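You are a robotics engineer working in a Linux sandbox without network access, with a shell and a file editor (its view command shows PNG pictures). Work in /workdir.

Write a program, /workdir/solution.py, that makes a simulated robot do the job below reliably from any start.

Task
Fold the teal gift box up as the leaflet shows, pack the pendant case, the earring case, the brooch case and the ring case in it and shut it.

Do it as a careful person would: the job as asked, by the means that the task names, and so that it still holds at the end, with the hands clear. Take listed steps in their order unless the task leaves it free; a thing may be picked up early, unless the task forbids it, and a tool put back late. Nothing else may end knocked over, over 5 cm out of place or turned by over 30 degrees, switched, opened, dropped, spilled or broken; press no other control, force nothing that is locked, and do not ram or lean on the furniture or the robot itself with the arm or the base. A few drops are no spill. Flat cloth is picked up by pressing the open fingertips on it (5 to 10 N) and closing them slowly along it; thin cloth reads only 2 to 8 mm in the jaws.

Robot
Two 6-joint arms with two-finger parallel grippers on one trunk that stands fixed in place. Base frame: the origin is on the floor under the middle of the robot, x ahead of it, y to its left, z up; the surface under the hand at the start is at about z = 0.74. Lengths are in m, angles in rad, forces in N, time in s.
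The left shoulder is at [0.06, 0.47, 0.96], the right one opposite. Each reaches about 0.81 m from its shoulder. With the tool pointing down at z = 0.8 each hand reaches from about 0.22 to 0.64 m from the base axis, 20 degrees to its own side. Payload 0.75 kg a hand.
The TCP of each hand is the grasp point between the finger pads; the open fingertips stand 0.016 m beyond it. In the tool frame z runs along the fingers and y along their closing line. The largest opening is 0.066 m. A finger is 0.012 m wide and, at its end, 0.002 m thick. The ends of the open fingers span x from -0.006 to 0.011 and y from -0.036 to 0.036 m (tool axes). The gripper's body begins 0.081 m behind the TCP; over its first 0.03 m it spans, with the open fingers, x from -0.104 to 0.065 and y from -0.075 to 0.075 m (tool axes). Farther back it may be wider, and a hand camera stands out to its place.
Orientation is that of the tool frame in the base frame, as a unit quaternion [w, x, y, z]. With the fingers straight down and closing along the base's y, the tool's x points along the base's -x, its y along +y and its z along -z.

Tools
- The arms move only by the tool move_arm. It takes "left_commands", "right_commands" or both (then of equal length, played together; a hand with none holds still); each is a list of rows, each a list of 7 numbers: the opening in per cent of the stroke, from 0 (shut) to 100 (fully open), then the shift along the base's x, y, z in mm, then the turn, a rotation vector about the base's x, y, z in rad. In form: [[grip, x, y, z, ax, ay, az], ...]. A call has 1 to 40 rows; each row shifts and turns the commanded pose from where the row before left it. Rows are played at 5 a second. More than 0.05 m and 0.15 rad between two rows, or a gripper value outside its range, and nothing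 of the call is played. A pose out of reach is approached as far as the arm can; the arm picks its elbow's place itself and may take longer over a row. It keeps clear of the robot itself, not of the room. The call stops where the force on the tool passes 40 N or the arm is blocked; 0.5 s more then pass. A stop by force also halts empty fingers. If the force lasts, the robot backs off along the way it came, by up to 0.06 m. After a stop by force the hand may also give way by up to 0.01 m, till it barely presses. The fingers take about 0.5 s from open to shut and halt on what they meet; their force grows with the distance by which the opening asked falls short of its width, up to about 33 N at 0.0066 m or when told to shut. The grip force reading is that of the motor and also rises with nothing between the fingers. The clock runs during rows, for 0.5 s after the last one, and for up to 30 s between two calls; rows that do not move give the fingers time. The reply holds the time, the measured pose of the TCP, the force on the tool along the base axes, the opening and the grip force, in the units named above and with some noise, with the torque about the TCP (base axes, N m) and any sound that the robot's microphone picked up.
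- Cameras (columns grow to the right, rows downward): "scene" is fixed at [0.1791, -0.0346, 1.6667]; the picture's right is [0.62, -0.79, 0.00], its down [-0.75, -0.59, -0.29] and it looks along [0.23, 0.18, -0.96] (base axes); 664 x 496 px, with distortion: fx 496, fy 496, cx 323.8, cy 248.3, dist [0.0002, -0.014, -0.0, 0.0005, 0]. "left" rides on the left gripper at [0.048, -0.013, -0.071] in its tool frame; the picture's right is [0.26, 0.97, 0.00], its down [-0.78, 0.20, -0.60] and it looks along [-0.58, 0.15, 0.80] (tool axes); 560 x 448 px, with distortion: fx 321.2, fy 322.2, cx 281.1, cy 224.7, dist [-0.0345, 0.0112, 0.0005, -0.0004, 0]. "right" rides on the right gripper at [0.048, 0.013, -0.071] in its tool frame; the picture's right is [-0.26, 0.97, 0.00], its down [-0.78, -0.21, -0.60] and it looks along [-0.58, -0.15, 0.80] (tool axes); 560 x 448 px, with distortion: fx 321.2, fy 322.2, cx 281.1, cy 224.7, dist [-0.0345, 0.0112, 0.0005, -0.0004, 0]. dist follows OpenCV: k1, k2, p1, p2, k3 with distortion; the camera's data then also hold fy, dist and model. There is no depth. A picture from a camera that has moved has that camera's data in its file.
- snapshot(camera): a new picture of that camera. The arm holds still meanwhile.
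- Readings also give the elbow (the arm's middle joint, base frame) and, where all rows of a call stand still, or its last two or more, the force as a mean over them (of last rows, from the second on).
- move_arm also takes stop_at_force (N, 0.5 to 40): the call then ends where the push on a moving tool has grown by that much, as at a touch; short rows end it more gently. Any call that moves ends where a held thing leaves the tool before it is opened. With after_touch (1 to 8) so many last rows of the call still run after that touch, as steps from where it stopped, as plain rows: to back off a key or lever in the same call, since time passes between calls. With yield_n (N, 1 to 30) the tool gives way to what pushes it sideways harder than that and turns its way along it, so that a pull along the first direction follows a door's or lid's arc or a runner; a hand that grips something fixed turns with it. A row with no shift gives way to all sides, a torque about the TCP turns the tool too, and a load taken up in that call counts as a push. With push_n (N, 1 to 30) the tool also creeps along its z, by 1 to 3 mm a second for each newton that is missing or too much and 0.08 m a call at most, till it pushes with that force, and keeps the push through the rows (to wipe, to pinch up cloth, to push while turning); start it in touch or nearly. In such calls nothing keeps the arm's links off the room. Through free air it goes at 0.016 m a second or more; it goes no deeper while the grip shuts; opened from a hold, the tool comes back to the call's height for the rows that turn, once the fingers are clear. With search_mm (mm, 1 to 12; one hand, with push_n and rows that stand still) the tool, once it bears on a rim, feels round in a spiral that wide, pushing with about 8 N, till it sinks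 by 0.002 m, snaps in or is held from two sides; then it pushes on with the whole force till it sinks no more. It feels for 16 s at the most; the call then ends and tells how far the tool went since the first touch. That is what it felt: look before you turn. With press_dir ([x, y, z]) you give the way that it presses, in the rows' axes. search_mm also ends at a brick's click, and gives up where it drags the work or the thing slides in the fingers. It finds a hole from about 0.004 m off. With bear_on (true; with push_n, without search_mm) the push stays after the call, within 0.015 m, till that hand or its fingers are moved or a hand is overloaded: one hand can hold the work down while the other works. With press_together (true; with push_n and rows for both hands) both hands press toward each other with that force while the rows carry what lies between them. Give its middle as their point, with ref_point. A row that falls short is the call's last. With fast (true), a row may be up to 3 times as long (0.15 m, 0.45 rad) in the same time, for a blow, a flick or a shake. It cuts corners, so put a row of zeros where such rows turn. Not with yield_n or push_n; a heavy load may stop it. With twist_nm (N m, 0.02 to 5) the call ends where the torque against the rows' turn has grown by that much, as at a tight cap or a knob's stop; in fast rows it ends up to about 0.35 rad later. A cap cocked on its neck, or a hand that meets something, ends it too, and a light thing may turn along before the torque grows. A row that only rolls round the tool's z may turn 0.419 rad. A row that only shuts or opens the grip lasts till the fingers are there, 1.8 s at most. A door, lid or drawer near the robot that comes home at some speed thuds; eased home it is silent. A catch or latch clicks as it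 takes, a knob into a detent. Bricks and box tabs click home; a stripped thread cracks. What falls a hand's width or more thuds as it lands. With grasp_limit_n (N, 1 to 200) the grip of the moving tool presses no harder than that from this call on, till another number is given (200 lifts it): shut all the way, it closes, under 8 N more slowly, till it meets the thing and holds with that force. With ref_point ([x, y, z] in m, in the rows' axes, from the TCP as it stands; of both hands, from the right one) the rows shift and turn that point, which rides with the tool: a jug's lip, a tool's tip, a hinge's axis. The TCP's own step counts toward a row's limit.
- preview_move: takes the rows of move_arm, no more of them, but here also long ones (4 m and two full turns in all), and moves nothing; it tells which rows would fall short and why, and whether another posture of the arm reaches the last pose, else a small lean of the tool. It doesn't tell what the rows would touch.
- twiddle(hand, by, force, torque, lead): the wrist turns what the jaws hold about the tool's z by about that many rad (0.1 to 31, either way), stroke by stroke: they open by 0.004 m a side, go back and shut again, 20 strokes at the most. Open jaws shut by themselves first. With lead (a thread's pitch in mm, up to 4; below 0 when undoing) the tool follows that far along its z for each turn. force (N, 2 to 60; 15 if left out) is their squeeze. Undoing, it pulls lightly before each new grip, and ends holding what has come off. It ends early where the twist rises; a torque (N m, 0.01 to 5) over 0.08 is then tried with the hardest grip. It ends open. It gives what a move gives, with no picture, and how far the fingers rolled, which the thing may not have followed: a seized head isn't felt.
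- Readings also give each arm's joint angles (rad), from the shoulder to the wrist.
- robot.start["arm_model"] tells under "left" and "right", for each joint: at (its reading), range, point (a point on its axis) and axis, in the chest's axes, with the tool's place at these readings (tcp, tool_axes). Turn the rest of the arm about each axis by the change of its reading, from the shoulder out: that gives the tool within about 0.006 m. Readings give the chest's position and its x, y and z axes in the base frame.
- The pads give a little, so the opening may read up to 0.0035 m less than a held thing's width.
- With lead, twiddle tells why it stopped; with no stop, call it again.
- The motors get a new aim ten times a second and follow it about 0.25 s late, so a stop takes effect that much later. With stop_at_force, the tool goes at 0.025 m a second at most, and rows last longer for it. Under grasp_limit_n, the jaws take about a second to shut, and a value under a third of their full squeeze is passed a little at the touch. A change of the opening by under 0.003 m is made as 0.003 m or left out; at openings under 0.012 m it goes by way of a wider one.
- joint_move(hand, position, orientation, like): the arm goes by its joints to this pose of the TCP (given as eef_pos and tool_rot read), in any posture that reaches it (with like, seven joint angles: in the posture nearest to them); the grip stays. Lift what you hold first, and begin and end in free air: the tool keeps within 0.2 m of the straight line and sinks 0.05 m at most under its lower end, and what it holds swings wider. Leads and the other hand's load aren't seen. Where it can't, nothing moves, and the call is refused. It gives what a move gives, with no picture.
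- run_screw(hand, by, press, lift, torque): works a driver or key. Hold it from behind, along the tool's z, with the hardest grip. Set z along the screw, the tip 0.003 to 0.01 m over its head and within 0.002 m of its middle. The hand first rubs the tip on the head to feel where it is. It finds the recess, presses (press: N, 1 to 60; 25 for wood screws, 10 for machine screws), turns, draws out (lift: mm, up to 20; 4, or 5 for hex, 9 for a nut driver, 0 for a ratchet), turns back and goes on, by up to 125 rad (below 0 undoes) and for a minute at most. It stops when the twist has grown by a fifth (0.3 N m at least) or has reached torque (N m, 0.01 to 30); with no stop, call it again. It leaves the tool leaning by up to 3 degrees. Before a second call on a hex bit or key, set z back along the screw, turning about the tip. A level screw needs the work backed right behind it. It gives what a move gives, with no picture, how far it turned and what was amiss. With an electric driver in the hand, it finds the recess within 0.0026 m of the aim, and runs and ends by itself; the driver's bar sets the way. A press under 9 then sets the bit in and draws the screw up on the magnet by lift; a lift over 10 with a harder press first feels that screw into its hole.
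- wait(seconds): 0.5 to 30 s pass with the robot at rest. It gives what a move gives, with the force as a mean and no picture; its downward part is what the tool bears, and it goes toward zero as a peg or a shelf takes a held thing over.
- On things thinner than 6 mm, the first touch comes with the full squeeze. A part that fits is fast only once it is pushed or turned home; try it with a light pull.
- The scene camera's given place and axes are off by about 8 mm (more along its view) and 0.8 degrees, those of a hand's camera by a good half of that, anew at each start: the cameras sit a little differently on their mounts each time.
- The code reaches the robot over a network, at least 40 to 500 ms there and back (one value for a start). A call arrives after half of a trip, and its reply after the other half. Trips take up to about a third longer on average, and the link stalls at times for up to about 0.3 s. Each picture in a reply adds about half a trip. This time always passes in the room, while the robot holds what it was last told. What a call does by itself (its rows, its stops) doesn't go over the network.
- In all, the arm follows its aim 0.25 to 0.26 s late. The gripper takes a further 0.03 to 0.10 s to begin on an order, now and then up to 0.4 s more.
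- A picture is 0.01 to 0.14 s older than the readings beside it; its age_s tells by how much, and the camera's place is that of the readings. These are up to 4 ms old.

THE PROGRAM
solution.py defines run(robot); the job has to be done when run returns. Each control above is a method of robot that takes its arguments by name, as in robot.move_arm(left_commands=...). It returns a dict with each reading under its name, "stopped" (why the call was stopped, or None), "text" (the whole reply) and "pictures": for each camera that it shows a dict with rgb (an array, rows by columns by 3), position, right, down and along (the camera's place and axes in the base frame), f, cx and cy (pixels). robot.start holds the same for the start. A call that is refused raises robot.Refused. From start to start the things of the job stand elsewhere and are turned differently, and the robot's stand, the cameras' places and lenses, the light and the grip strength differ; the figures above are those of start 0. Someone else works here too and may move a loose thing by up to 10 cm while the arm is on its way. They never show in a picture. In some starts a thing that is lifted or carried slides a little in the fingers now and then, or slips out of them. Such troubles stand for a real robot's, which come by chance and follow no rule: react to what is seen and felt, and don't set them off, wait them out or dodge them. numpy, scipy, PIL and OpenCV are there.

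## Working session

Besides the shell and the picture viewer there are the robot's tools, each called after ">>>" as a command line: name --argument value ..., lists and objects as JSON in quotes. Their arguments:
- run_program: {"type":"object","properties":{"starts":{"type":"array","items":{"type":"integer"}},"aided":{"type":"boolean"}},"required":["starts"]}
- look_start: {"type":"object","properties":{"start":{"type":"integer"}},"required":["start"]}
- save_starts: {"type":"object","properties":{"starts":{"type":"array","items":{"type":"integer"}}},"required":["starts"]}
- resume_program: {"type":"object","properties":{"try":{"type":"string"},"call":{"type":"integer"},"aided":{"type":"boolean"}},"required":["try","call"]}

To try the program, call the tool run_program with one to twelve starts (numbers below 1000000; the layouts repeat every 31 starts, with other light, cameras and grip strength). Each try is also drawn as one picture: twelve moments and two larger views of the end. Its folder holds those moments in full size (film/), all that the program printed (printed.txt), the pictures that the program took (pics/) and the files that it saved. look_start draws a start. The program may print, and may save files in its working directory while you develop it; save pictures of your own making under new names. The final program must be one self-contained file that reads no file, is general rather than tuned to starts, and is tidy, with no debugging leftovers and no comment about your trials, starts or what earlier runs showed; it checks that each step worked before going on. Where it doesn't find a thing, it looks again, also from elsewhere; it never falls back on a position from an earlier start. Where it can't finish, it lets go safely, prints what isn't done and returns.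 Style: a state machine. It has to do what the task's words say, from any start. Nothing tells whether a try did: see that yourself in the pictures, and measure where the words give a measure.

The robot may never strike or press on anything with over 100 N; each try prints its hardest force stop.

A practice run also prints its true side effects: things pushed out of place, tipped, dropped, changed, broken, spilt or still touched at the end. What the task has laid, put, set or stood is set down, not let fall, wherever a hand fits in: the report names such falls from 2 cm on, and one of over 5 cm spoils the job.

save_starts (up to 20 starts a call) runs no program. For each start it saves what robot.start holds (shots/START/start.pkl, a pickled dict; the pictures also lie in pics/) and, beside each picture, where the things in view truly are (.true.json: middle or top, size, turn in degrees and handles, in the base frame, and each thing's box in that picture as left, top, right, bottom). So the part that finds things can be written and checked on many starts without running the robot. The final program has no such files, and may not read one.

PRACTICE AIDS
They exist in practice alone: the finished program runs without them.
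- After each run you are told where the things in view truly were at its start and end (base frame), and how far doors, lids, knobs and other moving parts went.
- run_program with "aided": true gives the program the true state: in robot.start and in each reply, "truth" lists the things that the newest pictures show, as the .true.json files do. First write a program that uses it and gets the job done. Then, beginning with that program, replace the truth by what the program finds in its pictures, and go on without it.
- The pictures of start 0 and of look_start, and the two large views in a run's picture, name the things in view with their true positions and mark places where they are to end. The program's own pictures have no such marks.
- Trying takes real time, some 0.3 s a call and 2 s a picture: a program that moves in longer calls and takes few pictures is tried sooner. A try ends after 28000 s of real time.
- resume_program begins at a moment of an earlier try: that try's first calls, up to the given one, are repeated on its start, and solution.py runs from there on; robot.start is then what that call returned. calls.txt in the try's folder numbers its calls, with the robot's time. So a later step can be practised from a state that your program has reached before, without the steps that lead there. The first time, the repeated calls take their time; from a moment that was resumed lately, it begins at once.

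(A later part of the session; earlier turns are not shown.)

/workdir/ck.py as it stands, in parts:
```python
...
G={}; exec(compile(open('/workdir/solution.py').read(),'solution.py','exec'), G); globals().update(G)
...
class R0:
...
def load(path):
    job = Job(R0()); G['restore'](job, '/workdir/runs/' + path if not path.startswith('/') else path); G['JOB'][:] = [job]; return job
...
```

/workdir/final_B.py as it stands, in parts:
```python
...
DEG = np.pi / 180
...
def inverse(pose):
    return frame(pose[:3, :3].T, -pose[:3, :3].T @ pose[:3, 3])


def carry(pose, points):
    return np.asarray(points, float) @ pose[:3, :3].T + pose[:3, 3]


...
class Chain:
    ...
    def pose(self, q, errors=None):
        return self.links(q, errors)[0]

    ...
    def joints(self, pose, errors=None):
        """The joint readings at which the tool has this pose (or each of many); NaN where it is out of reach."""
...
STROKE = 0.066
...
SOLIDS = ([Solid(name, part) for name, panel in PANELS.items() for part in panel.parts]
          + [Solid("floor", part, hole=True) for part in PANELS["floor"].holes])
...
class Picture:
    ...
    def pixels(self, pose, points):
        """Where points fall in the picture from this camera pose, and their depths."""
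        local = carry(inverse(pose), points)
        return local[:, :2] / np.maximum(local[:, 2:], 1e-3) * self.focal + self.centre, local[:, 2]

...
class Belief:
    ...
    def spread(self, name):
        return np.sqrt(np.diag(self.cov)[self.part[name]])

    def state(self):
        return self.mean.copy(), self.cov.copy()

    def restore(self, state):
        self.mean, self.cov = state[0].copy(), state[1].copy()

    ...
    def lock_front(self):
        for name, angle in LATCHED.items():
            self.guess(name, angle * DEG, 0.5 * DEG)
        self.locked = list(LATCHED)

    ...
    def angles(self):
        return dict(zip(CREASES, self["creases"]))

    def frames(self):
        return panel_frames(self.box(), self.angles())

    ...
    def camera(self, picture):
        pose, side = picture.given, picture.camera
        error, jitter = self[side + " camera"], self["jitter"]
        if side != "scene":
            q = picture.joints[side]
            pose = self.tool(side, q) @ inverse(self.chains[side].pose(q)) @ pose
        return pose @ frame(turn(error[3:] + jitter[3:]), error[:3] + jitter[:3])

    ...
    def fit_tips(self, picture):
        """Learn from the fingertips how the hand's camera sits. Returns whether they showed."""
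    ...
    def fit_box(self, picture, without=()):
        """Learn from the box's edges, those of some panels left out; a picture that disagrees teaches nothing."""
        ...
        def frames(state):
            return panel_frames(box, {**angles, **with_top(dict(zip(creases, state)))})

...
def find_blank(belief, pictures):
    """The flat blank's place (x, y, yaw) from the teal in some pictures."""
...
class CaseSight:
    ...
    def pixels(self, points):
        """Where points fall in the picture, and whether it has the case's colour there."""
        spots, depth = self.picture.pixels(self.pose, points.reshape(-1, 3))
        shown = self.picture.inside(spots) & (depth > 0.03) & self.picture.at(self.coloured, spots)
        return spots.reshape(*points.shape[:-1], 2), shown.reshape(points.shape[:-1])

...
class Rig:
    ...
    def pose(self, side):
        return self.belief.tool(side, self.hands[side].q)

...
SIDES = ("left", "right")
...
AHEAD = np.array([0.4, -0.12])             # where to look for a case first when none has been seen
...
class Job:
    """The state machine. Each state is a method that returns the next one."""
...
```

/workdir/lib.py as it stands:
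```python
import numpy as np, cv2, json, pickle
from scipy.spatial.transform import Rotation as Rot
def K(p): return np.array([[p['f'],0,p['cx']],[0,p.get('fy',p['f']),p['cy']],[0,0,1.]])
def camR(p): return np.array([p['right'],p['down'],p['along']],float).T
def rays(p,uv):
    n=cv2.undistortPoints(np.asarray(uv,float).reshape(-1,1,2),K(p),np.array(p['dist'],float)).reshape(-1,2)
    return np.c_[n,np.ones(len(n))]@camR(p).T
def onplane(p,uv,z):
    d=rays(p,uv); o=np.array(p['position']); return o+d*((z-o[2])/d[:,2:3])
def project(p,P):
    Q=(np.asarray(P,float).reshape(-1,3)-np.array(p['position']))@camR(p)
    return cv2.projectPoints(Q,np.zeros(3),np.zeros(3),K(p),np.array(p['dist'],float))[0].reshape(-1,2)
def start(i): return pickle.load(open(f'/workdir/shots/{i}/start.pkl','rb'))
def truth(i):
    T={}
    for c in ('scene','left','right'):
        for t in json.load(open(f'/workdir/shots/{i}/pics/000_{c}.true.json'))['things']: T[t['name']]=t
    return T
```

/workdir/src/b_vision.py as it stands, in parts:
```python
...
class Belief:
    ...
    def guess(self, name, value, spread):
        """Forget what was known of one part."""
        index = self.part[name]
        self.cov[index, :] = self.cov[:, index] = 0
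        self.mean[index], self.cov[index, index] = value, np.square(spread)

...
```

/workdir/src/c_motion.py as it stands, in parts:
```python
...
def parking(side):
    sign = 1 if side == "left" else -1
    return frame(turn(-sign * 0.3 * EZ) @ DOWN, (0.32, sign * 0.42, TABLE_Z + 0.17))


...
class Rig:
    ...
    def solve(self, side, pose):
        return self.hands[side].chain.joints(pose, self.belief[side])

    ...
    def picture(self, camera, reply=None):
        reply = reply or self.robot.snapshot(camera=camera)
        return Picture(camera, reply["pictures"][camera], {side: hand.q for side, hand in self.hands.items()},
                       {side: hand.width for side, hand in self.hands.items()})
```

```bash
cd /workdir; sed -n '100,215p' src/b_vision.py; sed -n '/    def fit_box/,/^class CaseSight/p' src/b_vision.py; ls runs/090_start202/pics/*.png | sort -V | tail -12; tail -75 runs/090_start202/calls.txt | cut -c1-160
```

```text
        return np.sqrt(np.diag(self.cov)[self.part[name]])

    def state(self):
        return self.mean.copy(), self.cov.copy()

    def restore(self, state):
        self.mean, self.cov = state[0].copy(), state[1].copy()

    def guess(self, name, value, spread):
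        """Forget what was known of one part."""
        index = self.part[name]
        self.cov[index, :] = self.cov[:, index] = 0
        self.mean[index], self.cov[index, index] = value, np.square(spread)

    def loosen(self, name, spread):
        self.cov[self.part[name], self.part[name]] += np.square(spread)

    def disturb(self, shift, bend=0.0):
        """Allow for the box having slid, and for its standing panels having been bent."""
        self.loosen("place", [shift, shift, shift / 0.2])
        self.loosen("creases", bend * np.clip(abs(self["creases"]) / (20 * DEG), 0.2, 1) * ~np.isin(CREASES, self.locked))

    def lock_front(self):
        for name, angle in LATCHED.items():
            self.guess(name, angle * DEG, 0.5 * DEG)
        self.locked = list(LATCHED)

    def box(self):
        (x, y, yaw), (z, pitch, roll) = self["place"], self["lift"]
        return frame(turn([pitch, roll, 0]) @ turn(yaw * EZ), (x, y, TABLE_Z + z))

    def angles(self):
        return dict(zip(CREASES, self["creases"]))

    def frames(self):
        return panel_frames(self.box(), self.angles())

    def card(self):
        """Points wherever there may be card: a lid that has not been seen to stay down may have sprung open."""
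        angles = self.angles()
        states = [angles, {**angles, **SPRUNG}] if is_down(angles) and self.spread("lid")[0] > 5 * DEG else [angles]
        return carry(self.box(), np.concatenate([card_points(state) for state in states]))

    def tool(self, side, q):
        return self.chains[side].pose(q, self[side])

    def camera(self, picture):
        pose, side = picture.given, picture.camera
        error, jitter = self[side + " camera"], self["jitter"]
        if side != "scene":
            q = picture.joints[side]
            pose = self.tool(side, q) @ inverse(self.chains[side].pose(q)) @ pose
        return pose @ frame(turn(error[3:] + jitter[3:]), error[:3] + jitter[:3])

    def _twists(self, pose_of, names):
        """How a pose moves with each of these parts: rows of (shift at the origin, turn)."""
        twists, base = np.zeros((len(self.mean), 6)), inverse(pose_of())
        for i in np.concatenate([self.part[name] for name in names]):
            self.mean[i] += 1e-6
            step = (pose_of() @ base - np.eye(4)) / 1e-6
            self.mean[i] -= 1e-6
            twists[i] = (*step[:3, 3], step[2, 1], step[0, 2], step[1, 0])
        return twists

    def hidden(self, picture, pose, margin, cases=True):
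        """The pixels that the hands, the arms, the platform and the packed or carried cases may cover."""
        mask, hulls = np.zeros((picture.height, picture.width), np.uint8), [PLATFORM]
        hulls += [points[ConvexHull(points).vertices]
                  for name, at in self.packed.items() if cases for points in [case_points(name, self.box() @ at)]]
        for side, q in picture.joints.items():
            tool, _, points = self.chains[side].links(q, self[side])
            hulls += [carry(tool, finger_hull(s, picture.openings[side])) for s in (1, -1)]
            hulls += [carry(tool, block(-30, 38, -30, 30, -10, 30))] * (cases and side == self.loaded)
            if side != picture.camera:
                cube = block(-35, 35, -35, 35, -35, 35)
                hulls += [carry(tool, part) for part in PALM]
                hulls += [np.r_[points[i] + cube, points[i + 1] + cube] for i in (1, 2)]
        for hull in hulls:
            dense = hull[:, None, None] + np.linspace(0, 1, 9)[:, None] * (hull - hull[:, None])[:, :, None]
            pixels, depth = picture.pixels(pose, dense.reshape(-1, 3))
            pixels = pixels[(depth > 0.012) & (abs(pixels) < 9000).all(axis=1)]
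            if len(pixels) > 2:
                cv2.fillConvexPoly(mask, cv2.convexHull(pixels.astype(np.int32)), 1)
        return cv2.dilate(mask, np.ones((2 * margin + 1,) * 2, np.uint8)) > 0

    def box_edges(self, picture, hidden, panels=PANELS):
        """These panels' borders of teal that should show in a picture, and how they move with the estimate."""
        pose, frames = self.camera(picture), self.frames()
        solids = [s for s in SOLIDS if s.teal[0] or not self.locked]       # the latched wall covers the slots
        points = np.concatenate([carry(frames[s.panel], s.points) for s in solids])
        tangents = np.concatenate([s.tangents @ frames[s.panel][:3, :3].T for s in solids])
        owners = np.concatenate([[s.panel] * len(s.points) for s in solids])
        pixels, depth = picture.pixels(pose, points)
        keep = np.flatnonzero((depth > 0.02) & picture.inside(pixels) & ~picture.at(hidden, pixels)
                              & np.isin(owners, list(panels)))
        points, owners, pixels, depth = points[keep], owners[keep], pixels[keep], depth[keep]
        along = picture.pixels(pose, points + MM * tangents[keep])[0] - pixels + 1e-9
        across = unit(along[:, ::-1] * (1, -1))
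        (near, behind), (far, ahead) = (cast(frames, pose[:3, 3], picture.rays(pose, pixels + s * across))
                                        for s in (-0.3, 0.3))
        nearest = np.minimum(near, far)
        keep = (behind != ahead) & (abs(nearest - depth) < 2.5 * MM)
        across[ahead] *= -1
        points, owners, pixels, across = points[keep], owners[keep], pixels[keep], across[keep]
        slopes = picture.slopes(pose, points, across)
        screws = np.c_[slopes, np.cross(points, slopes)]
        moving = ["jitter", picture.camera + " camera"] + [picture.camera] * (picture.camera != "scene")
        twists = self._twists(self.box, ["place", "lift"]) - self._twists(lambda: self.camera(picture), moving)
        jacobian = screws @ twists.T
        for name in CREASES:
            hinge = frames[name]
            axis, pivot = hinge[:3, :3] @ PANELS[name].axis, carry(hinge, PANELS[name].pivot)
            borne = np.isin(owners, borne_by([name]))
            jacobian[:, self.part[name][0]] = borne * (screws @ np.r_[np.cross(pivot, axis), axis])
        return pixels, across, jacobian

    def fit_box(self, picture, without=()):
        """Learn from the box's edges, those of some panels left out; a picture that disagrees teaches nothing."""
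        before, panels = self.state(), [name for name in PANELS if name not in without]
        self.guess("jitter", 0, self.JITTER)
        hidden = self.hidden(picture, self.camera(picture), 7)
        self._fit(picture, picture.teal, lambda: self.box_edges(picture, hidden, panels), 0.12 * picture.level, 0.9)
        pose, frames = self.camera(picture), self.frames()
        pixels = np.argwhere(~hidden[::8, ::8])[:, ::-1] * 8.0
        depth, teal = cast(frames, pose[:3, 3], picture.rays(pose, pixels))
        teal &= depth < cast(frames, pose[:3, 3], picture.rays(pose, pixels), [s for s in SOLIDS if s.panel in without])[0]
        good, count = self.agreement(picture, panels)
        covered = picture.at(picture.is_teal, pixels[teal]).sum() / max(teal.sum(), 1)
        if good >= max(20, 0.6 * count) and covered > 0.77:
            return True
        self.restore(before)
        return False

    def scan(self, picture, creases):
        """The angles of some creases that best explain a picture.

        Each comes with its leads over any angle far from it and over the believed one, as shares of the panel's size
        in the picture.
        """
        pose, box, angles = self.camera(picture), self.box(), self.angles()
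        moving = [s for s in SOLIDS if s.panel in borne_by(with_top(dict.fromkeys(creases, 0.0)))]
        ranges = [np.arange(0, self.FARTHEST.get(name, 135) + 1, 3) * DEG for name in creases]
        believed = tuple(np.clip(angles[name], 0, fine[-1]) for name, fine in zip(creases, ranges))
        grid = [believed, *product(*(fine[:34:(1, 2, 6)[len(creases) - 1]] for fine in ranges))]
        grid += [tuple(LATCHED[name] * DEG for name in creases)] if {"front", "inner"} == set(creases) else []
        grid += [tuple(map(SPRUNG.get, creases, believed))] if is_down(angles) else []

        def frames(state):
            return panel_frames(box, {**angles, **with_top(dict(zip(creases, state)))})

        swept = [carry(frames(state)[s.panel], s.vertices) for state in grid + [ranges[0][-1:]] for s in moving]
        pixels = np.clip(picture.pixels(pose, np.concatenate(swept))[0], -4000, 4000)
        region = cv2.fillConvexPoly(np.zeros(picture.teal.shape, np.uint8), cv2.convexHull(pixels.astype(np.int32)), 1)
        pixels = np.argwhere((cv2.dilate(region, np.ones((9, 9), np.uint8)) > 0) & ~self.hidden(picture, pose, 7))[:, ::-1]
        stride = max(1.0, len(pixels) / 8000)
        pixels = pixels[np.random.default_rng(0).permutation(len(pixels))[:8000]]
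        rays, evidence = picture.rays(pose, pixels), stride * picture.at(picture.evidence, pixels)
        behind, teal_behind = cast(self.frames(), pose[:3, 3], rays, [s for s in SOLIDS if s not in moving])

        def score(state):
            depth, teal = cast(frames(state), pose[:3, 3], rays, moving)
            return evidence @ np.where(depth < behind, teal, teal_behind)

        tried = {state: score(state) for state in grid}
        for i in list(range(len(creases))) * 2:
            best = max(tried, key=tried.get)
            tried.update({state: score(state) for angle in ranges[i]
                          for state in [(*best[:i], angle, *best[i + 1:])] if state not in tried})
        states, scores, readings = np.array(list(tried)), np.array(list(tried.values())), {}
        best = states[scores.argmax()]
        for name, angle, before, values in zip(creases, best, believed, states.T):
            solid = next(s for s in moving if s.panel == name)
            depth = picture.pixels(pose, carry(frames(best)[name], solid.vertices))[1].mean()
            size = ConvexHull(solid.corners).volume * picture.focal.prod() / depth ** 2
            rivals = abs(values - angle) > 13 * DEG, abs(values - before) < 7 * DEG
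            readings[name] = angle, *((scores.max() - scores[rival].max()) / size for rival in rivals)
        return readings

    def outline_score(self, looks, place, angles):
        """How well the blank's silhouette covers the teal of some pictures and nothing else."""
        frames = panel_frames(placed(place), angles)
        corners = np.concatenate([carry(frames[s.panel], s.vertices[len(s.corners):]) for s in SOLIDS])
        score = 0.0
        for picture, pose, evidence in looks:
            pixels = np.clip(picture.pixels(pose, corners)[0], -4000, 4000) * (16 / self.COARSE) - 7
            mask = np.zeros(evidence.shape, np.uint8)
            for polygon in np.split(pixels.astype(np.int32), OUTLINE_ENDS):
                cv2.fillConvexPoly(mask, polygon, 1, shift=4)
            score += cv2.mean(evidence, mask)[0] * cv2.countNonZero(mask)
        return score

    def search(self, pictures, reach, creases=()):
        """Find a box that is too far from the estimate for its edges to be told apart."""
        looks = []
        for picture in pictures:
            pose = self.camera(picture)
            evidence = np.where(picture.is_teal, 1.0, -1.0) * ~self.hidden(picture, pose, 4)
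            looks.append((picture, pose, cv2.resize(evidence, None, fx=1 / self.COARSE, fy=1 / self.COARSE,
                                                    interpolation=cv2.INTER_AREA)))

        def score(state):
            return self.outline_score(looks, state[:3], {**self.angles(), **dict(zip(creases, state[3:]))})

        now = np.r_[self["place"], [self.angle(name) for name in creases]]
        steps = np.r_[0.025, 0.025, 15 * DEG, [20 * DEG] * len(creases)]
        counts = np.round(np.array([reach[0], reach[0], reach[1]]) / steps[:3]).astype(int)
        grid = [now + steps * np.r_[cell, np.zeros(len(creases))] for cell in product(*(range(-n, n + 1) for n in counts))]
        ends = []
        for state in sorted(grid, key=score)[-3:]:
            best = score(state)
            for size in (1, 0.5, 0.25, 0.12):
                for _ in range(8):
                    value, trial = max(((score(state + move), tuple(state + move))
                                        for move in np.r_[np.diag(steps), -np.diag(steps)] * size))
                    if value <= best:
                        break
                    best, state = value, np.array(trial)
            ends.append((best, tuple(state)))
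        state = max(ends)[1]
        self.guess("place", state[:3], [0.006, 0.006, 0.04])
        for name, angle in zip(creases, state[3:]):
            self.guess(name, angle, 6 * DEG)


def find_blank(belief, pictures):
    """The flat blank's place (x, y, yaw) from the teal in some pictures."""
    cell = 5 * MM
    xs, ys = np.meshgrid(np.arange(-0.1, 0.95, cell), np.arange(-0.5, 0.8, cell))
    ground = np.c_[xs.ravel(), ys.ravel(), np.full(xs.size, TABLE_Z + CARD)]
    votes, looks = np.zeros(xs.size), np.zeros(xs.size)
    for picture in pictures:
        pose = belief.camera(picture)
        pixels, depth = picture.pixels(pose, ground)
        teal = picture.at(picture.is_teal, pixels)
        dark = picture.at(picture.rgb.max(axis=2), pixels) < 0.45 * np.percentile(picture.rgb.max(axis=2), 75)
        seen = (depth > 0.05) & picture.inside(pixels) & (teal | ~dark)
        seen &= ~picture.at(belief.hidden(picture, pose, 4), pixels)
        votes += seen * np.where(teal, 1.0, -1.0)
        looks += seen
    evidence = (votes / np.maximum(looks, 1)).reshape(xs.shape).astype(np.float32)
    half, best = 58, (-np.inf, None)
    for yaw in np.arange(0, 360, 3) * DEG:
        shape = np.zeros((2 * half + 1,) * 2, np.uint8)
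        for solid in SOLIDS:
            corners = solid.corners @ turn(yaw * EZ)[:2, :2].T / cell + half
            cv2.fillConvexPoly(shape, np.round(corners * 16).astype(np.int32), 1, shift=4)
        template = 2.0 * shape - cv2.dilate(shape, np.ones((5, 5), np.uint8))
        match = cv2.matchTemplate(evidence, template.astype(np.float32), cv2.TM_CCORR) / abs(template).sum()
        row, column = np.unravel_index(match.argmax(), match.shape)
        if match[row, column] > best[0]:
            best = match[row, column], np.array([xs[0, column + half], ys[row + half, 0], wrap(yaw)])
    return best[1]


def case_colour(picture, name):
    """Where a picture has a case's colour, and a measure in which the case stands out from all around by one or more."""
    red, green, blue = np.moveaxis(np.log(picture.rgb + 4), 2, 0)
    light, warm, cool = green - np.percentile(green, 70), red - green, blue - green
    grey = (abs(warm) < 0.3) & (abs(cool + 0.08) < 0.25)
    return {"pendant case": (grey & (light < -0.45), (2.5 * np.minimum(warm + 0.1, 0) - green) / 0.6),
            "earring case": ((warm > 0.17) & (warm < 0.6) & (cool > -0.05), (warm + cool) / 0.4),
            "brooch case": (grey & (light > -0.2), np.minimum(red, blue) / 0.2),
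            "ring case": ((warm > 0.6) & (cool > -0.4), warm / 0.7)}[name]


class CaseSight:
runs/090_start202/pics/750_right.png
runs/090_start202/pics/758_right.png
runs/090_start202/pics/760_right.png
runs/090_start202/pics/762_right.png
runs/090_start202/pics/771_right.png
runs/090_start202/pics/773_right.png
runs/090_start202/pics/785_right.png
runs/090_start202/pics/806_left.png
runs/090_start202/pics/809_right.png
runs/090_start202/pics/811_left.png
runs/090_start202/pics/814_right.png
runs/090_start202/pics/816_scene.png
687 1568.4 s move_arm
688 1571.0 s move_arm
689 1572.1 s move_arm
690 1573.2 s move_arm
691 1577.6 s move_arm
692 1577.7 s snapshot
693 1582.6 s move_arm
694 1582.8 s snapshot
695 1588.0 s move_arm
696 1588.2 s snapshot
697 1589.4 s move_arm
698 1590.3 s move_arm
699 1591.2 s move_arm
700 1592.1 s move_arm
701 1593.4 s move_arm
702 1595.0 s move_arm
703 1599.1 s move_arm
704 1599.3 s snapshot
705 1601.1 s move_arm
706 1601.3 s snapshot
707 1603.0 s move_arm
708 1603.2 s snapshot
709 1604.3 s move_arm
710 1605.1 s move_arm
711 1606.0 s move_arm
712 1608.5 s move_arm
713 1609.6 s move_arm
714 1611.0 s move_arm
715 1612.9 s move_arm
716 1616.2 s move_arm
717 1616.4 s snapshot
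718 1620.0 s move_arm
719 1620.1 s snapshot
720 1621.4 s move_arm
721 1623.2 s move_arm
722 1624.3 s move_arm
723 1625.2 s move_arm
724 1626.1 s move_arm
725 1628.8 s move_arm
726 1629.9 s move_arm
727 1633.0 s move_arm
728 1640.5 s move_arm
729 1644.5 s move_arm
730 1645.9 s move_arm
731 1646.1 s snapshot
732 1648.4 s move_arm
733 1649.4 s move_arm
734 1650.3 s move_arm
735 1651.2 s move_arm
736 1652.3 s move_arm
737 1653.4 s move_arm
738 1654.6 s move_arm
739 1655.5 s move_arm
740 1656.4 s move_arm
741 1657.4 s move_arm
742 1659.0 s move_arm
743 1660.4 s move_arm
744 1661.8 s move_arm
745 1663.4 s move_arm
746 1665.5 s move_arm
747 1668.0 s move_arm
748 1671.3 s move_arm
749 1672.4 s move_arm
750 1675.2 s move_arm
751 1675.3 s snapshot
752 1696.8 s move_arm
753 1701.1 s move_arm
754 1701.3 s snapshot
755 1716.9 s move_arm
756 1717.1 s snapshot
757 1725.2 s move_arm
758 1727.5 s move_arm
759 1727.7 s snapshot
760 1743.8 s move_arm
761 1744.0 s snapshot
```

```bash
cd /workdir; python - <<'E'
import cv2,glob,numpy as np,os
fs=sorted(glob.glob('runs/090_start206/pics/*.png'),key=lambda f:int(os.path.basename(f).split('_')[0]))
print([os.path.basename(f)[:-4] for f in fs[-75:]])
a=cv2.imread('runs/090_start206/pics/917_scene.png'); b=cv2.imread('runs/090_start206/pics/915_left.png')
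b=cv2.resize(b,(620,496))
cv2.imwrite('m.png',cv2.resize(np.hstack([a,b]),None,fx=1.3,fy=1.3))
E
```

```text
['680_right', '682_scene', '684_left', '692_left', '694_left', '696_left', '706_left', '708_scene', '713_scene', '715_left', '717_scene', '722_scene', '724_left', '726_scene', '731_scene', '733_left', '735_scene', '740_scene', '742_left', '744_scene', '749_scene', '751_left', '753_scene', '758_scene', '760_left', '762_scene', '767_scene', '769_left', '771_scene', '773_left', '781_scene', '783_left', '785_scene', '790_scene', '792_left', '794_scene', '799_scene', '801_left', '803_scene', '808_scene', '810_left', '812_scene', '814_left', '822_scene', '824_left', '826_scene', '831_scene', '833_left', '835_scene', '840_scene', '842_left', '844_scene', '846_left', '854_scene', '856_left', '858_scene', '863_scene', '865_left', '867_scene', '869_left', '877_scene', '879_left', '881_scene', '886_scene', '888_left', '890_scene', '895_scene', '897_left', '899_scene', '904_scene', '906_left', '908_scene', '913_scene', '915_left', '917_scene']
```

View /workdir/m.png

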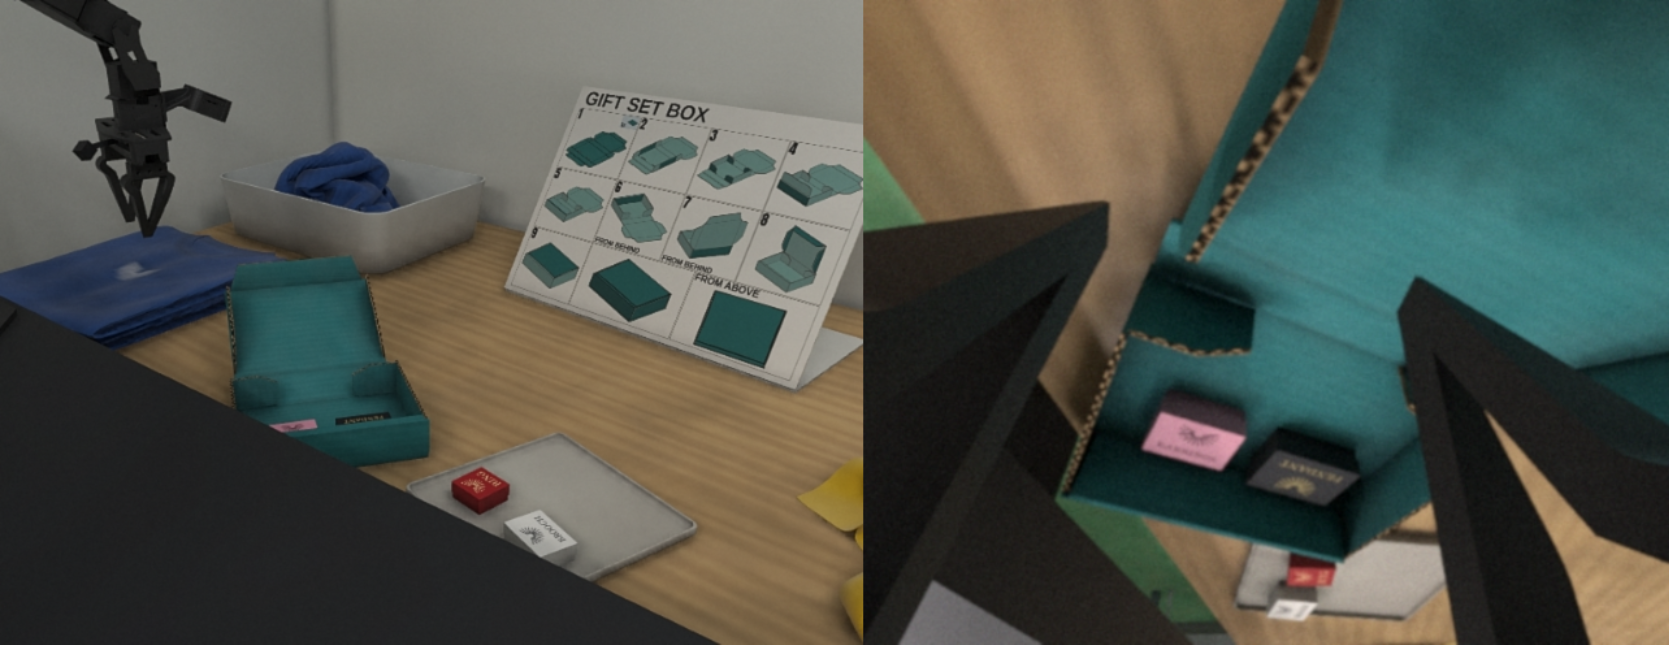

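```bash
cd /workdir; sed -n '/^class CaseSight/,$p' src/b_vision.py; sed -n '/    def picture/,/    def /p' src/c_motion.py; cat runs/090_start206/pics/917_scene.json | head -c 900; cat > t98.py <<'E'
from ck import *
import json,glob,os
job=load('088_start69/ck_604.pkl'); rig=job.rig; B=rig.belief
def pic(f):
    cam=f.split('_')[-1][:-4]
    j=json.load(open(f[:-3]+'json')); j['rgb']=cv2.imread(f)[...,::-1]
    return rig.picture(cam,{'pictures':{cam:j}})
for s in SIDES: rig.hands[s].q=rig.solve(s,parking(s))
B.guess('scene camera',0,[.008]*3+[.014]*3)
B.guess('place',np.array([0.307,0.125,-36*DEG]),[1e-3,1e-3,.01])
B.packed.clear()
fs=sorted(glob.glob('runs/090_start206/pics/*scene.png'),key=lambda f:int(os.path.basename(f).split('_')[0]))
print(G['_take_in'](B,pic(fs[-1])), B['scene camera'])
for f in fs[:14]+fs[-2:]:
    p=pic(f)
    print(os.path.basename(f), [(np.round(pl*(1000,1000,57.3)),round(float(sc),2)) if sc else None for pl,sc in (G['_find_case'](B,p,'brooch case',*a) for a in ((AHEAD,0.36),(np.array([.285,-.139,1.19]),0.14)))])
E
python t98.py
```

```text
class CaseSight:
    """What a picture shows of one case, with the places of the case counted from some frame."""

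    NORMALS = np.repeat([EX, -EX, EY, -EY], 6, axis=0)

    def __init__(self, belief, picture, name, origin=np.eye(4)):
        self.picture, self.pose = picture, inverse(origin) @ belief.camera(picture)
        self.hidden = belief.hidden(picture, belief.camera(picture), 4, cases=False)
        self.coloured, self.measure = case_colour(picture, name)
        self.coloured &= ~self.hidden
        along = np.tile(np.linspace(-0.8, 0.8, 6), 4)[:, None] * np.cross(EZ, self.NORMALS)
        self.outline = (self.NORMALS + along) * (*CASES[name], 0) + CASE_TOP * EZ

    def pixels(self, points):
        """Where points fall in the picture, and whether it has the case's colour there."""
        spots, depth = self.picture.pixels(self.pose, points.reshape(-1, 3))
        shown = self.picture.inside(spots) & (depth > 0.03) & self.picture.at(self.coloured, spots)
        return spots.reshape(*points.shape[:-1], 2), shown.reshape(points.shape[:-1])

    def scores(self, frames, band):
        """How well the outline shows, up to 1, with the case in each of these frames."""
        at = self.picture.at
        inner, outer = (spread_over(frames, self.outline + s * band * self.NORMALS) for s in (-1, 1))
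        facing = ((outer - inner) * (self.pose[:3, 3] - outer)).sum(axis=2) > 0
        outer[facing, 2] -= CASE_TOP - CASE_FOOT
        (inner, coloured), (outer, _) = self.pixels(inner), self.pixels(outer)
        contrast = np.clip(at(self.measure, inner) - at(self.measure, outer), -0.3, 1)
        clear = coloured & ~at(self.hidden, outer) & ~(at(self.coloured, outer) & (contrast < 0.3))
        return (contrast * clear).mean(axis=1)

    def weights(self, frames, bands):
        """How likely the case is in each of some frames that lie close together, and the best score among them."""
        values = sum(self.scores(frames, band * MM) for band in bands)
        return np.exp(20 * (values - values.max())), values.max() / len(bands)


def find_case(belief, picture, name, near, reach):
    """The place (x, y, yaw) of a case within reach of a point, and how well its outline shows there (0 to 1)."""
    sight = CaseSight(belief, picture, name)
    others = [(belief.box() @ at)[:2, 3] for other, at in belief.packed.items() if other != name]
    steps = np.arange(-reach, reach, 3 * MM)
    spots = np.array(list(product(steps + near[0], steps + near[1], [TABLE_Z + CASE_TOP])))
    spots = spots[(cdist(spots[:, :2], np.reshape(others, (-1, 2))) > 0.025).all(axis=1)]
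    ring = np.array([radial(angle) for angle in np.arange(8) * np.pi / 4]) * 13 * MM
    spots = spots[sight.pixels(spots[:, None] + ring)[1].sum(axis=1) >= 5]
    if not len(spots):
        return None, 0.0
    trials = [np.c_[spots[:, :2], np.full(len(spots), yaw)] for yaw in np.arange(0, 180, 12) * DEG]
    score, place = max((values.max(), tuple(places[values.argmax()]))
                       for places in trials for values in [sight.scores(placed(places), 3.5 * MM)])
    places = place + np.array(list(product(range(-4, 5), repeat=3))) * (MM, MM, 2.5 * DEG)
    return np.average(places, axis=0, weights=sight.weights(placed(places), (1.5, 3))[0]), score


def find_slide(belief, picture, name, grasp):
    """How a case in the camera's own hand has slid from this grasp, in its frame; zero if that does not show well."""
    held = belief.tool(picture.camera, picture.joints[picture.camera]) @ inverse(grasp)
    along = np.cross(EZ, grasp[:3, 1])
    ways = np.array(list(product(range(-30, 31), range(-6, 7), (-1.5, 0, 1.5)))) * MM
    shifts = ways @ [along, EZ, np.cross(EZ, along)]
    frames = np.tile(np.eye(4), (len(shifts), 1, 1))
    frames[:, :3, 3] = shifts
    weights, score = CaseSight(belief, picture, name, held).weights(frames, (0.5, 1, 2, 3))
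    weights /= (1 + (ways[:, 0] / 0.004) ** 2) * np.exp((ways[:, 1] / 0.004) ** 2)
    return np.average(shifts, axis=0, weights=weights) * (score > 0.35)
    def picture(self, camera, reply=None):
        reply = reply or self.robot.snapshot(camera=camera)
        return Picture(camera, reply["pictures"][camera], {side: hand.q for side, hand in self.hands.items()},
                       {side: hand.width for side, hand in self.hands.items()})
{"position": [-0.2123, -0.4303, 1.1925], "right": [0.6341, -0.7732, 0.0], "down": [-0.3136, -0.2572, -0.9141], "along": [0.7068, 0.5796, -0.4056], "f": 678.7, "cx": 323.8, "cy": 248.3, "fy": 678.8, "dist": [0.0002, -0.014, -0.0, 0.0005, 0], "model": "radial", "age_s": 0.027}[] [-0.  0. -0.  0. -0. -0.]
000_scene.png [(array([746., 182., 136.]), 0.8), (array([ 301., -174.,   83.]), 0.66)]
037_scene.png [(array([747., 183., 134.]), 0.8), (array([ 320., -116.,  120.]), 0.66)]
038_scene.png [(array([734.,  75., 134.]), 0.82), (array([ 320., -116.,  120.]), 0.66)]
044_scene.png [(array([734.,  75., 134.]), 0.82), (array([ 320., -116.,  119.]), 0.66)]
149_scene.png [(array([734.,  75., 134.]), 0.81), (array([ 320., -116.,  120.]), 0.65)]
267_scene.png [(array([734.,  75., 134.]), 0.82), (array([ 320., -116.,  120.]), 0.66)]
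386_scene.png [(array([734.,  75., 134.]), 0.81), (array([ 320., -116.,  120.]), 0.65)]
451_scene.png [(array([734.,  75., 134.]), 0.82), (array([ 320., -116.,  120.]), 0.66)]
523_scene.png [(array([734.,  75., 134.]), 0.81), (array([ 320., -116.,  120.]), 0.66)]
575_scene.png [(array([734.,  75., 134.]), 0.81), (array([ 320., -116.,  120.]), 0.66)]
605_scene.png [(array([734.,  75., 134.]), 0.81), (array([ 320., -116.,  120.]), 0.65)]
647_scene.png [(array([734.,  75., 134.]), 0.81), (array([ 320., -117.,  120.]), 0.66)]
648_scene.png [(array([734.,  75., 134.]), 0.81), (array([ 320., -116.,  120.]), 0.66)]
660_scene.png [(array([734.,  75., 134.]), 0.82), (array([ 320., -116.,  120.]), 0.66)]
913_scene.png [(array([747., 182., 134.]), 0.8), (array([ 286., -139.,   70.]), 0.62)]
917_scene.png [(array([734.,  75., 134.]), 0.81), (array([ 286., -139.,   70.]), 0.62)]
```

```bash
cd /workdir; ls runs/090_start206/pics/*.png | sort -V | sed -n 12,24p; python - <<'E'
import glob,json,numpy as np
seen={}
for f in sorted(glob.glob('shots/*/pics/*scene*.true.json')):
    n=int(f.split('/')[1]); t=json.load(open(f)); t=t['things'] if isinstance(t,dict) else t
    if n%31 in seen: continue
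    seen[n%31]=1
    cs=[x for x in t if 'case' in x['name']]
    lf=[x for x in t if 'leaf' in x['name'] or 'card' in x['name'] or 'instr' in x['name']]
    P=np.array([x['centre'][:2] for x in cs])
    cam=json.load(open(f.replace('.true','')))['position']
    print(n,len(cs),'maxr %.2f'%np.linalg.norm(P,axis=1).max() if len(cs) else '', 'span %.2f'%max(np.linalg.norm(a-b) for a in P for b in P) if len(cs) else '',[(x['name'],np.round(x['centre'][:2],2).tolist(),round(float(np.linalg.norm(x['centre'][:2])),2)) for x in lf],np.round(cam,2))
E
```

```text
runs/090_start206/pics/032_left.png
runs/090_start206/pics/034_left.png
runs/090_start206/pics/037_scene.png
runs/090_start206/pics/038_scene.png
runs/090_start206/pics/041_left.png
runs/090_start206/pics/044_scene.png
runs/090_start206/pics/047_left.png
runs/090_start206/pics/050_left.png
runs/090_start206/pics/075_left.png
runs/090_start206/pics/079_right.png
runs/090_start206/pics/086_left.png
runs/090_start206/pics/101_left.png
runs/090_start206/pics/105_right.png
0 4 maxr 0.46 span 0.11 [] [ 0.18 -0.03  1.67]
1 4 maxr 0.51 span 0.11 [] [ 0.04 -0.67  1.15]
10 4 maxr 0.58 span 0.11 [] [-0.17 -0.4   1.26]
11 4 maxr 0.58 span 0.12 [] [ 0.32 -0.77  1.13]
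12 4 maxr 0.54 span 0.11 [] [ 0.12 -0.69  1.21]
13 4 maxr 0.44 span 0.11 [] [ 0.11 -0.7   1.21]
14 4 maxr 0.55 span 0.11 [] [-0.21 -0.4   1.15]
15 4 maxr 0.58 span 0.11 [] [ 0.14 -1.15  1.22]
16 4 maxr 0.45 span 0.11 [] [ 0.12 -0.67  1.24]
17 4 maxr 0.54 span 0.11 [] [-0.19 -0.79  1.25]
18 4 maxr 0.44 span 0.11 [] [-0.1  -0.43  1.17]
19 4 maxr 0.42 span 0.12 [] [ 0.11 -0.64  1.11]
2 4 maxr 0.48 span 0.11 [] [-0.2  -0.34  1.22]
20 4 maxr 0.40 span 0.11 [] [ 0.23 -0.71  1.19]
21 4 maxr 0.59 span 0.11 [] [ 0.16 -0.73  1.19]
22 4 maxr 0.44 span 0.11 [] [-0.23 -0.32  1.1 ]
23 4 maxr 0.55 span 0.11 [] [ 0.15 -0.72  1.16]
24 4 maxr 0.51 span 0.12 [] [-0.01 -0.3   1.53]
25 4 maxr 0.51 span 0.11 [] [-0.14 -0.86  1.34]
26 4 maxr 0.54 span 0.11 [] [ 0.2  -0.61  1.18]
27 4 maxr 0.45 span 0.11 [] [ 0.17 -0.77  1.1 ]
28 4 maxr 0.63 span 0.11 [] [0.42 0.35 1.7 ]
29 4 maxr 0.53 span 0.11 [] [ 0.04 -1.07  1.3 ]
3 4 maxr 0.53 span 0.12 [] [-0.14 -0.4   1.15]
30 4 maxr 0.49 span 0.11 [] [ 0.42 -1.    1.32]
4 4 maxr 0.40 span 0.11 [] [0.07 0.04 1.68]
5 4 maxr 0.47 span 0.11 [] [ 0.3  -0.65  1.04]
6 4 maxr 0.38 span 0.12 [] [ 0.1  -0.67  1.18]
7 4 maxr 0.44 span 0.11 [] [-0.27 -0.31  1.23]
8 4 maxr 0.51 span 0.11 [] [ 0.19 -0.72  1.04]
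9 4 maxr 0.46 span 0.12 [] [-0.18 -0.53  1.23]
```

```bash
cd /workdir; python - <<'E'
import cv2,glob,numpy as np,os
a=cv2.imread('runs/090_start206/pics/038_scene.png'); b=cv2.imread('runs/090_start206/pics/041_left.png')
b=cv2.resize(b,(620,496))
cv2.imwrite('m.png',np.hstack([a,b]))
E
```

```text
(no output)
```

View /workdir/m.png

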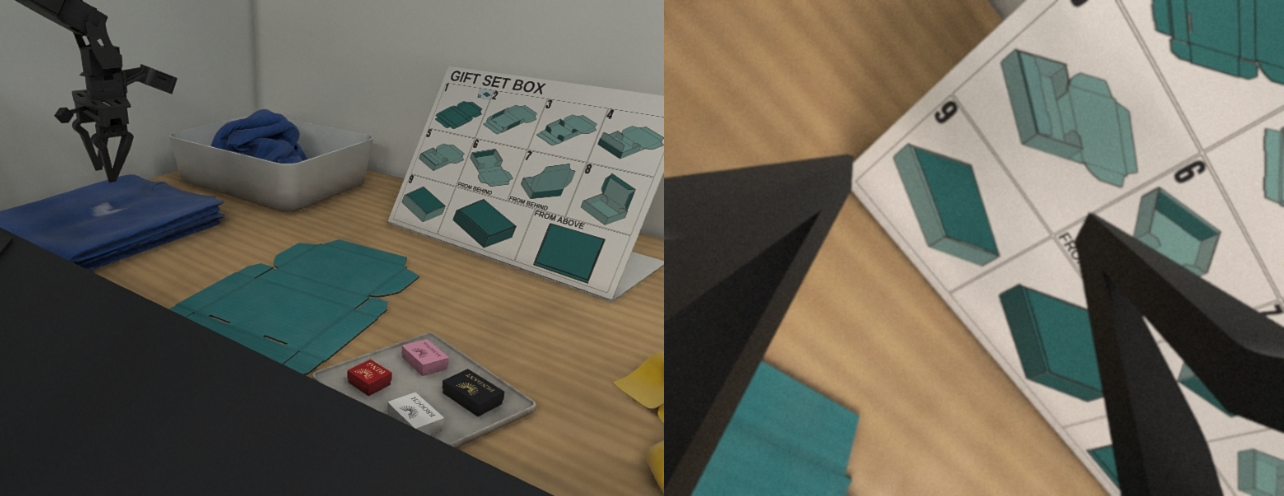

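```bash
cd /workdir; cat > t99.py <<'E'
from ck import *
import json,glob,os
job=load('088_start69/ck_604.pkl'); rig=job.rig; B=rig.belief
fresh=Job(R0()).rig.belief
st=R0().start
MOUNT={}
for s in SIDES:
    p=Job(R0()).rig.picture(s,st); MOUNT[s]=inverse(fresh.chains[s].pose(p.joints[s]))@p.given
def pic(f):
    cam=f.split('_')[-1][:-4]
    j=json.load(open(f[:-3]+'json')); j['rgb']=cv2.imread(f)[...,::-1]
    for s in SIDES: rig.hands[s].q=rig.solve(s,parking(s)); rig.hands[s].width=STROKE
    p=rig.picture(cam,{'pictures':{cam:j}})
    if cam!='scene':
        p.joints[cam]=rig.hands[cam].chain.joints(p.given@inverse(MOUNT[cam]))
    return p
def reset(place,ang):
    for n in ('left','right','left camera','right camera','scene camera'):
        B.guess(n,fresh[n],fresh.spread(n)*0.3)
    B.guess('place',np.array(place),[4e-3,4e-3,.02])
    for k,v in ang.items(): B.guess(k,v*DEG,8*DEG)
if __name__=='__main__':
  fs=sorted(glob.glob('runs/090_start202/pics/*.png'),key=lambda f:int(os.path.basename(f).split('_')[0]))[-5:]
  B.packed.clear()
  ims=[]
  for f in fs:
    reset([.300,.072,-6*DEG],dict(back=88,lid=93,flap=87))
    p=pic(f); t0=time.time()
    r=G['_take_in'](B,p,['lid','back','flap'])
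    print(os.path.basename(f),r,{k:round(v/DEG) for k,v in B.angles().items() if k in ('back','lid','flap','left wing','right wing')},np.round(B['place']*(1000,1000,57.3)),round(time.time()-t0,1))
    reset([.300,.072,-6*DEG],dict(back=52,lid=51,flap=31))
    r=G['_take_in'](B,p,['lid','back','flap'])
    print('   from truth',r,{k:round(v/DEG) for k,v in B.angles().items() if k in ('back','lid','flap','left wing','right wing')},np.round(B['place']*(1000,1000,57.3)))
    im=cv2.imread(f); fr=B.frames(); pose=B.camera(p)
    for s in SOLIDS:
        px,d=p.pixels(pose,carry(fr[s.panel],s.vertices[:len(s.corners)]))
        if (d>0.02).all(): cv2.polylines(im,[np.clip(px,-3000,3000).astype(np.int32)],True,(0,0,255),1)
    ims.append(cv2.resize(im,(560,448)))
  ims.append(cv2.resize(cv2.imread('runs/090_start202/pics/785_right.png'),(560,448)))
  cv2.imwrite('m.png',np.vstack([np.hstack(ims[:3]),np.hstack(ims[3:])]))
E
python t99.py; ls runs/090_start202/film
```

```text
806_left.png None {'back': 88, 'lid': 93, 'flap': 87, 'right wing': 102, 'left wing': 96} [300.  72.  -6.] 9.3
   from truth None {'back': 52, 'lid': 51, 'flap': 31, 'right wing': 102, 'left wing': 96} [300.  72.  -6.]
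809_right.png None {'back': 88, 'lid': 93, 'flap': 87, 'right wing': 102, 'left wing': 96} [300.  72.  -6.] 10.2
   from truth None {'back': 52, 'lid': 51, 'flap': 31, 'right wing': 102, 'left wing': 96} [300.  72.  -6.]
811_left.png None {'back': 88, 'lid': 93, 'flap': 87, 'right wing': 102, 'left wing': 96} [300.  72.  -6.] 10.3
   from truth None {'back': 52, 'lid': 51, 'flap': 31, 'right wing': 102, 'left wing': 96} [300.  72.  -6.]
814_right.png None {'back': 88, 'lid': 93, 'flap': 87, 'right wing': 102, 'left wing': 96} [300.  72.  -6.] 9.9
   from truth None {'back': 52, 'lid': 51, 'flap': 31, 'right wing': 102, 'left wing': 96} [300.  72.  -6.]
816_scene.png None {'back': 88, 'lid': 93, 'flap': 87, 'right wing': 102, 'left wing': 96} [300.  72.  -6.] 15.2
   from truth [] {'back': 43, 'lid': 47, 'flap': 55, 'right wing': 102, 'left wing': 96} [301.  73.  -6.]
00_0s.png
01_92s.png
02_144s.png
03_278s.png
04_553s.png
05_822s.png
06_983s.png
07_1259s.png
08_1425s.png
09_1552s.png
10_1583s.png
11_1744s.png
```

View /workdir/m.png

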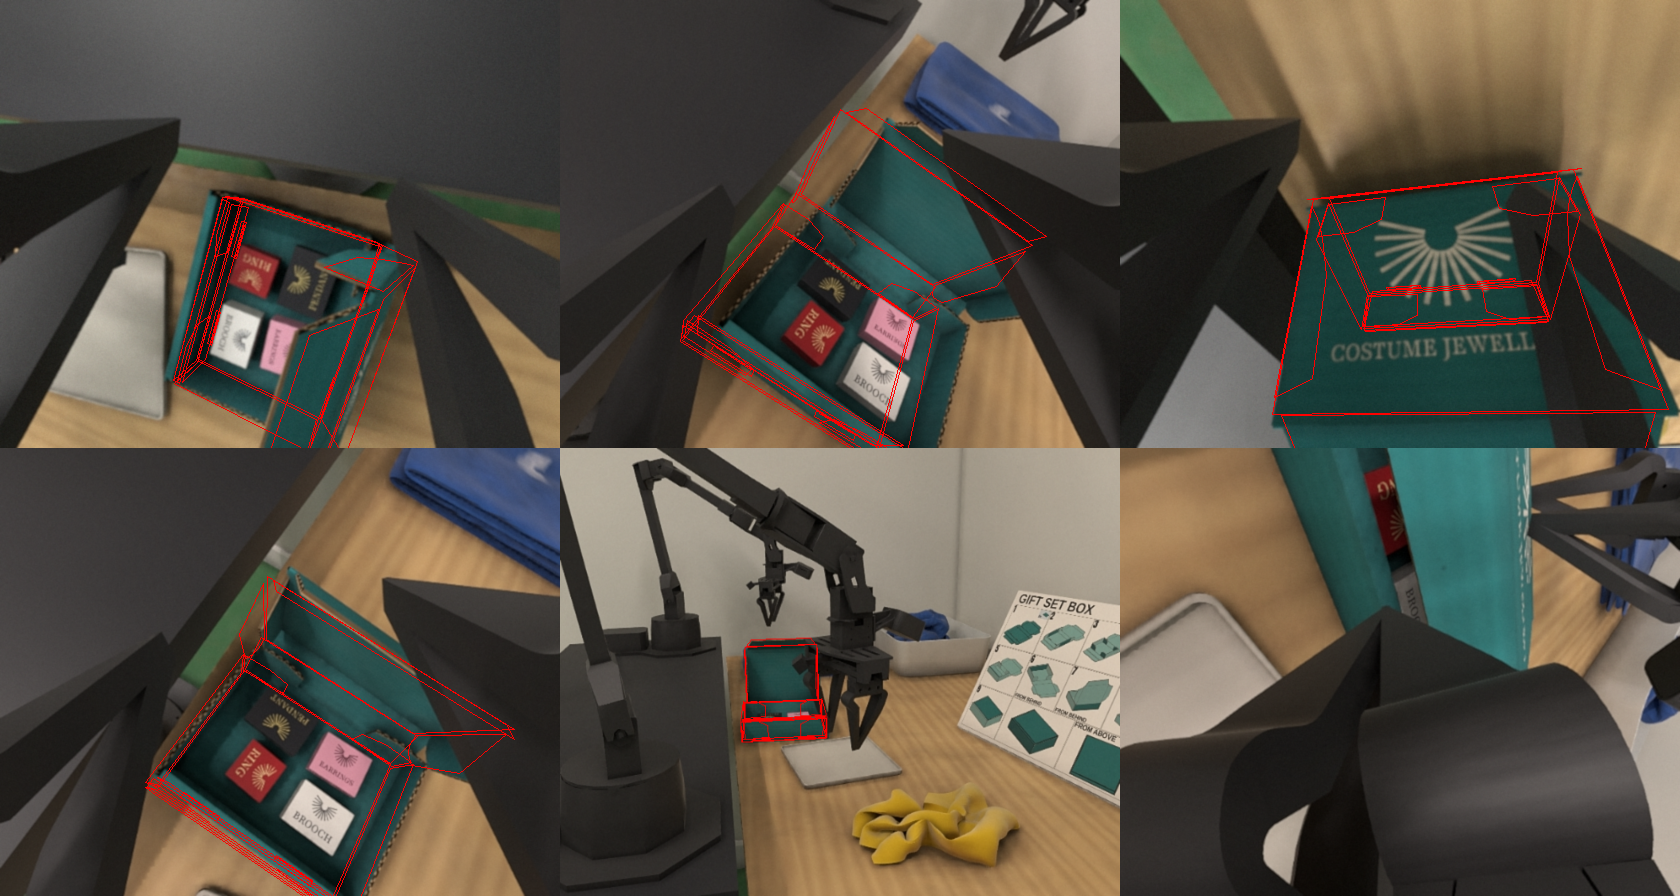

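```bash
cd /workdir; cat > t100.py <<'E'
from t99 import *
import sys
d=sys.argv[1]
fs=sorted(glob.glob(d+'/pics/*.png'),key=lambda f:int(os.path.basename(f).split('_')[0]))
keep=dict(B.angles()); locked=B.locked
B.restore(fresh.state()); B.locked=[]; B.packed.clear()
first=[pic(d+'/pics/000_%s.png'%c) for c in ('left','right','scene')]
for p in first[:2]: B.fit_tips(p)
B.guess('place',find_blank(B,first),[.02,.02,.06]); print([B.fit_box(p) for p in first])
for f in fs[3:14]: print(os.path.basename(f),G['_take_in'](B,pic(f)),end='; ')
for k,v in keep.items(): B.guess(k,v,3*DEG)
B.lock_front()
pickle.dump((B.state(),B.locked),open('cal_%s.pkl'%d[-3:],'wb'))
E
python t100.py runs/090_start202; cat > t101.py <<'E'
from t99 import *
from multiprocessing import Pool
state,B.locked=pickle.load(open('cal_202.pkl','rb'))
fs=sorted(glob.glob('runs/090_start202/pics/*.png'),key=lambda f:int(os.path.basename(f).split('_')[0]))
B.packed.clear()
def reset(ang):
    B.restore(state); B.guess('place',np.array([.300,.072,-6*DEG]),[5e-3,5e-3,.025])
    for k,v in ang.items(): B.guess(k,v*DEG,8*DEG)
def show(): return {k:round(v/DEG) for k,v in B.angles().items() if k in ('back','lid','flap','left wing','right wing')},np.round(B['place']*(1000,1000,57.3))
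def one(a):
    f,ang=a; reset(ang); p=pic(f)
    r=G['_take_in'](B,p,['lid','back','flap'],searches=[(0.025,15*DEG)])
    im=cv2.imread(f); fr=B.frames(); pose=B.camera(p)
    for s in SOLIDS:
        px,d=p.pixels(pose,carry(fr[s.panel],s.vertices[:len(s.corners)]))
        if (d>0.02).all(): cv2.polylines(im,[np.clip(px,-3000,3000).astype(np.int32)],True,(0,0,255),1)
    return (os.path.basename(f),ang['back'],r,*show()),cv2.resize(im,(560,448))
if __name__=='__main__':
  jobs=[(f,a) for a in (dict(back=52,lid=51,flap=31),dict(back=88,lid=93,flap=87)) for f in fs[-5:]]+[(fs[-6],dict(back=90,lid=42,flap=62))]
  with Pool(6) as P: res=P.map(one,jobs)
  for r,_ in res: print(*r)
  ims=[i for _,i in res[:5]+res[-1:]]
  cv2.imwrite('m.png',np.vstack([np.hstack(ims[:3]),np.hstack(ims[3:])]))
E
python t101.py
```

```text
[True, False, True]
006_right.png []; 009_right.png []; 013_right.png []; 016_right.png []; 018_right.png []; 024_left.png []; 027_left.png []; 029_left.png []; 032_left.png []; 037_left.png []; 041_scene.png []; 806_left.png 52 None {'back': 52, 'lid': 51, 'flap': 31, 'right wing': 102, 'left wing': 96} [300.  72.  -6.]
809_right.png 52 None {'back': 52, 'lid': 51, 'flap': 31, 'right wing': 102, 'left wing': 96} [300.  72.  -6.]
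811_left.png 52 None {'back': 52, 'lid': 51, 'flap': 31, 'right wing': 102, 'left wing': 96} [300.  72.  -6.]
814_right.png 52 None {'back': 52, 'lid': 51, 'flap': 31, 'right wing': 102, 'left wing': 96} [300.  72.  -6.]
816_scene.png 52 [] {'back': 47, 'lid': 54, 'flap': 37, 'right wing': 102, 'left wing': 97} [302.  72.  -6.]
806_left.png 88 None {'back': 88, 'lid': 93, 'flap': 87, 'right wing': 102, 'left wing': 96} [300.  72.  -6.]
809_right.png 88 None {'back': 88, 'lid': 93, 'flap': 87, 'right wing': 102, 'left wing': 96} [300.  72.  -6.]
811_left.png 88 None {'back': 88, 'lid': 93, 'flap': 87, 'right wing': 102, 'left wing': 96} [300.  72.  -6.]
814_right.png 88 None {'back': 88, 'lid': 93, 'flap': 87, 'right wing': 102, 'left wing': 96} [300.  72.  -6.]
816_scene.png 88 None {'back': 88, 'lid': 93, 'flap': 87, 'right wing': 102, 'left wing': 96} [300.  72.  -6.]
785_right.png 90 None {'back': 90, 'lid': 42, 'flap': 62, 'right wing': 102, 'left wing': 96} [300.  72.  -6.]
```

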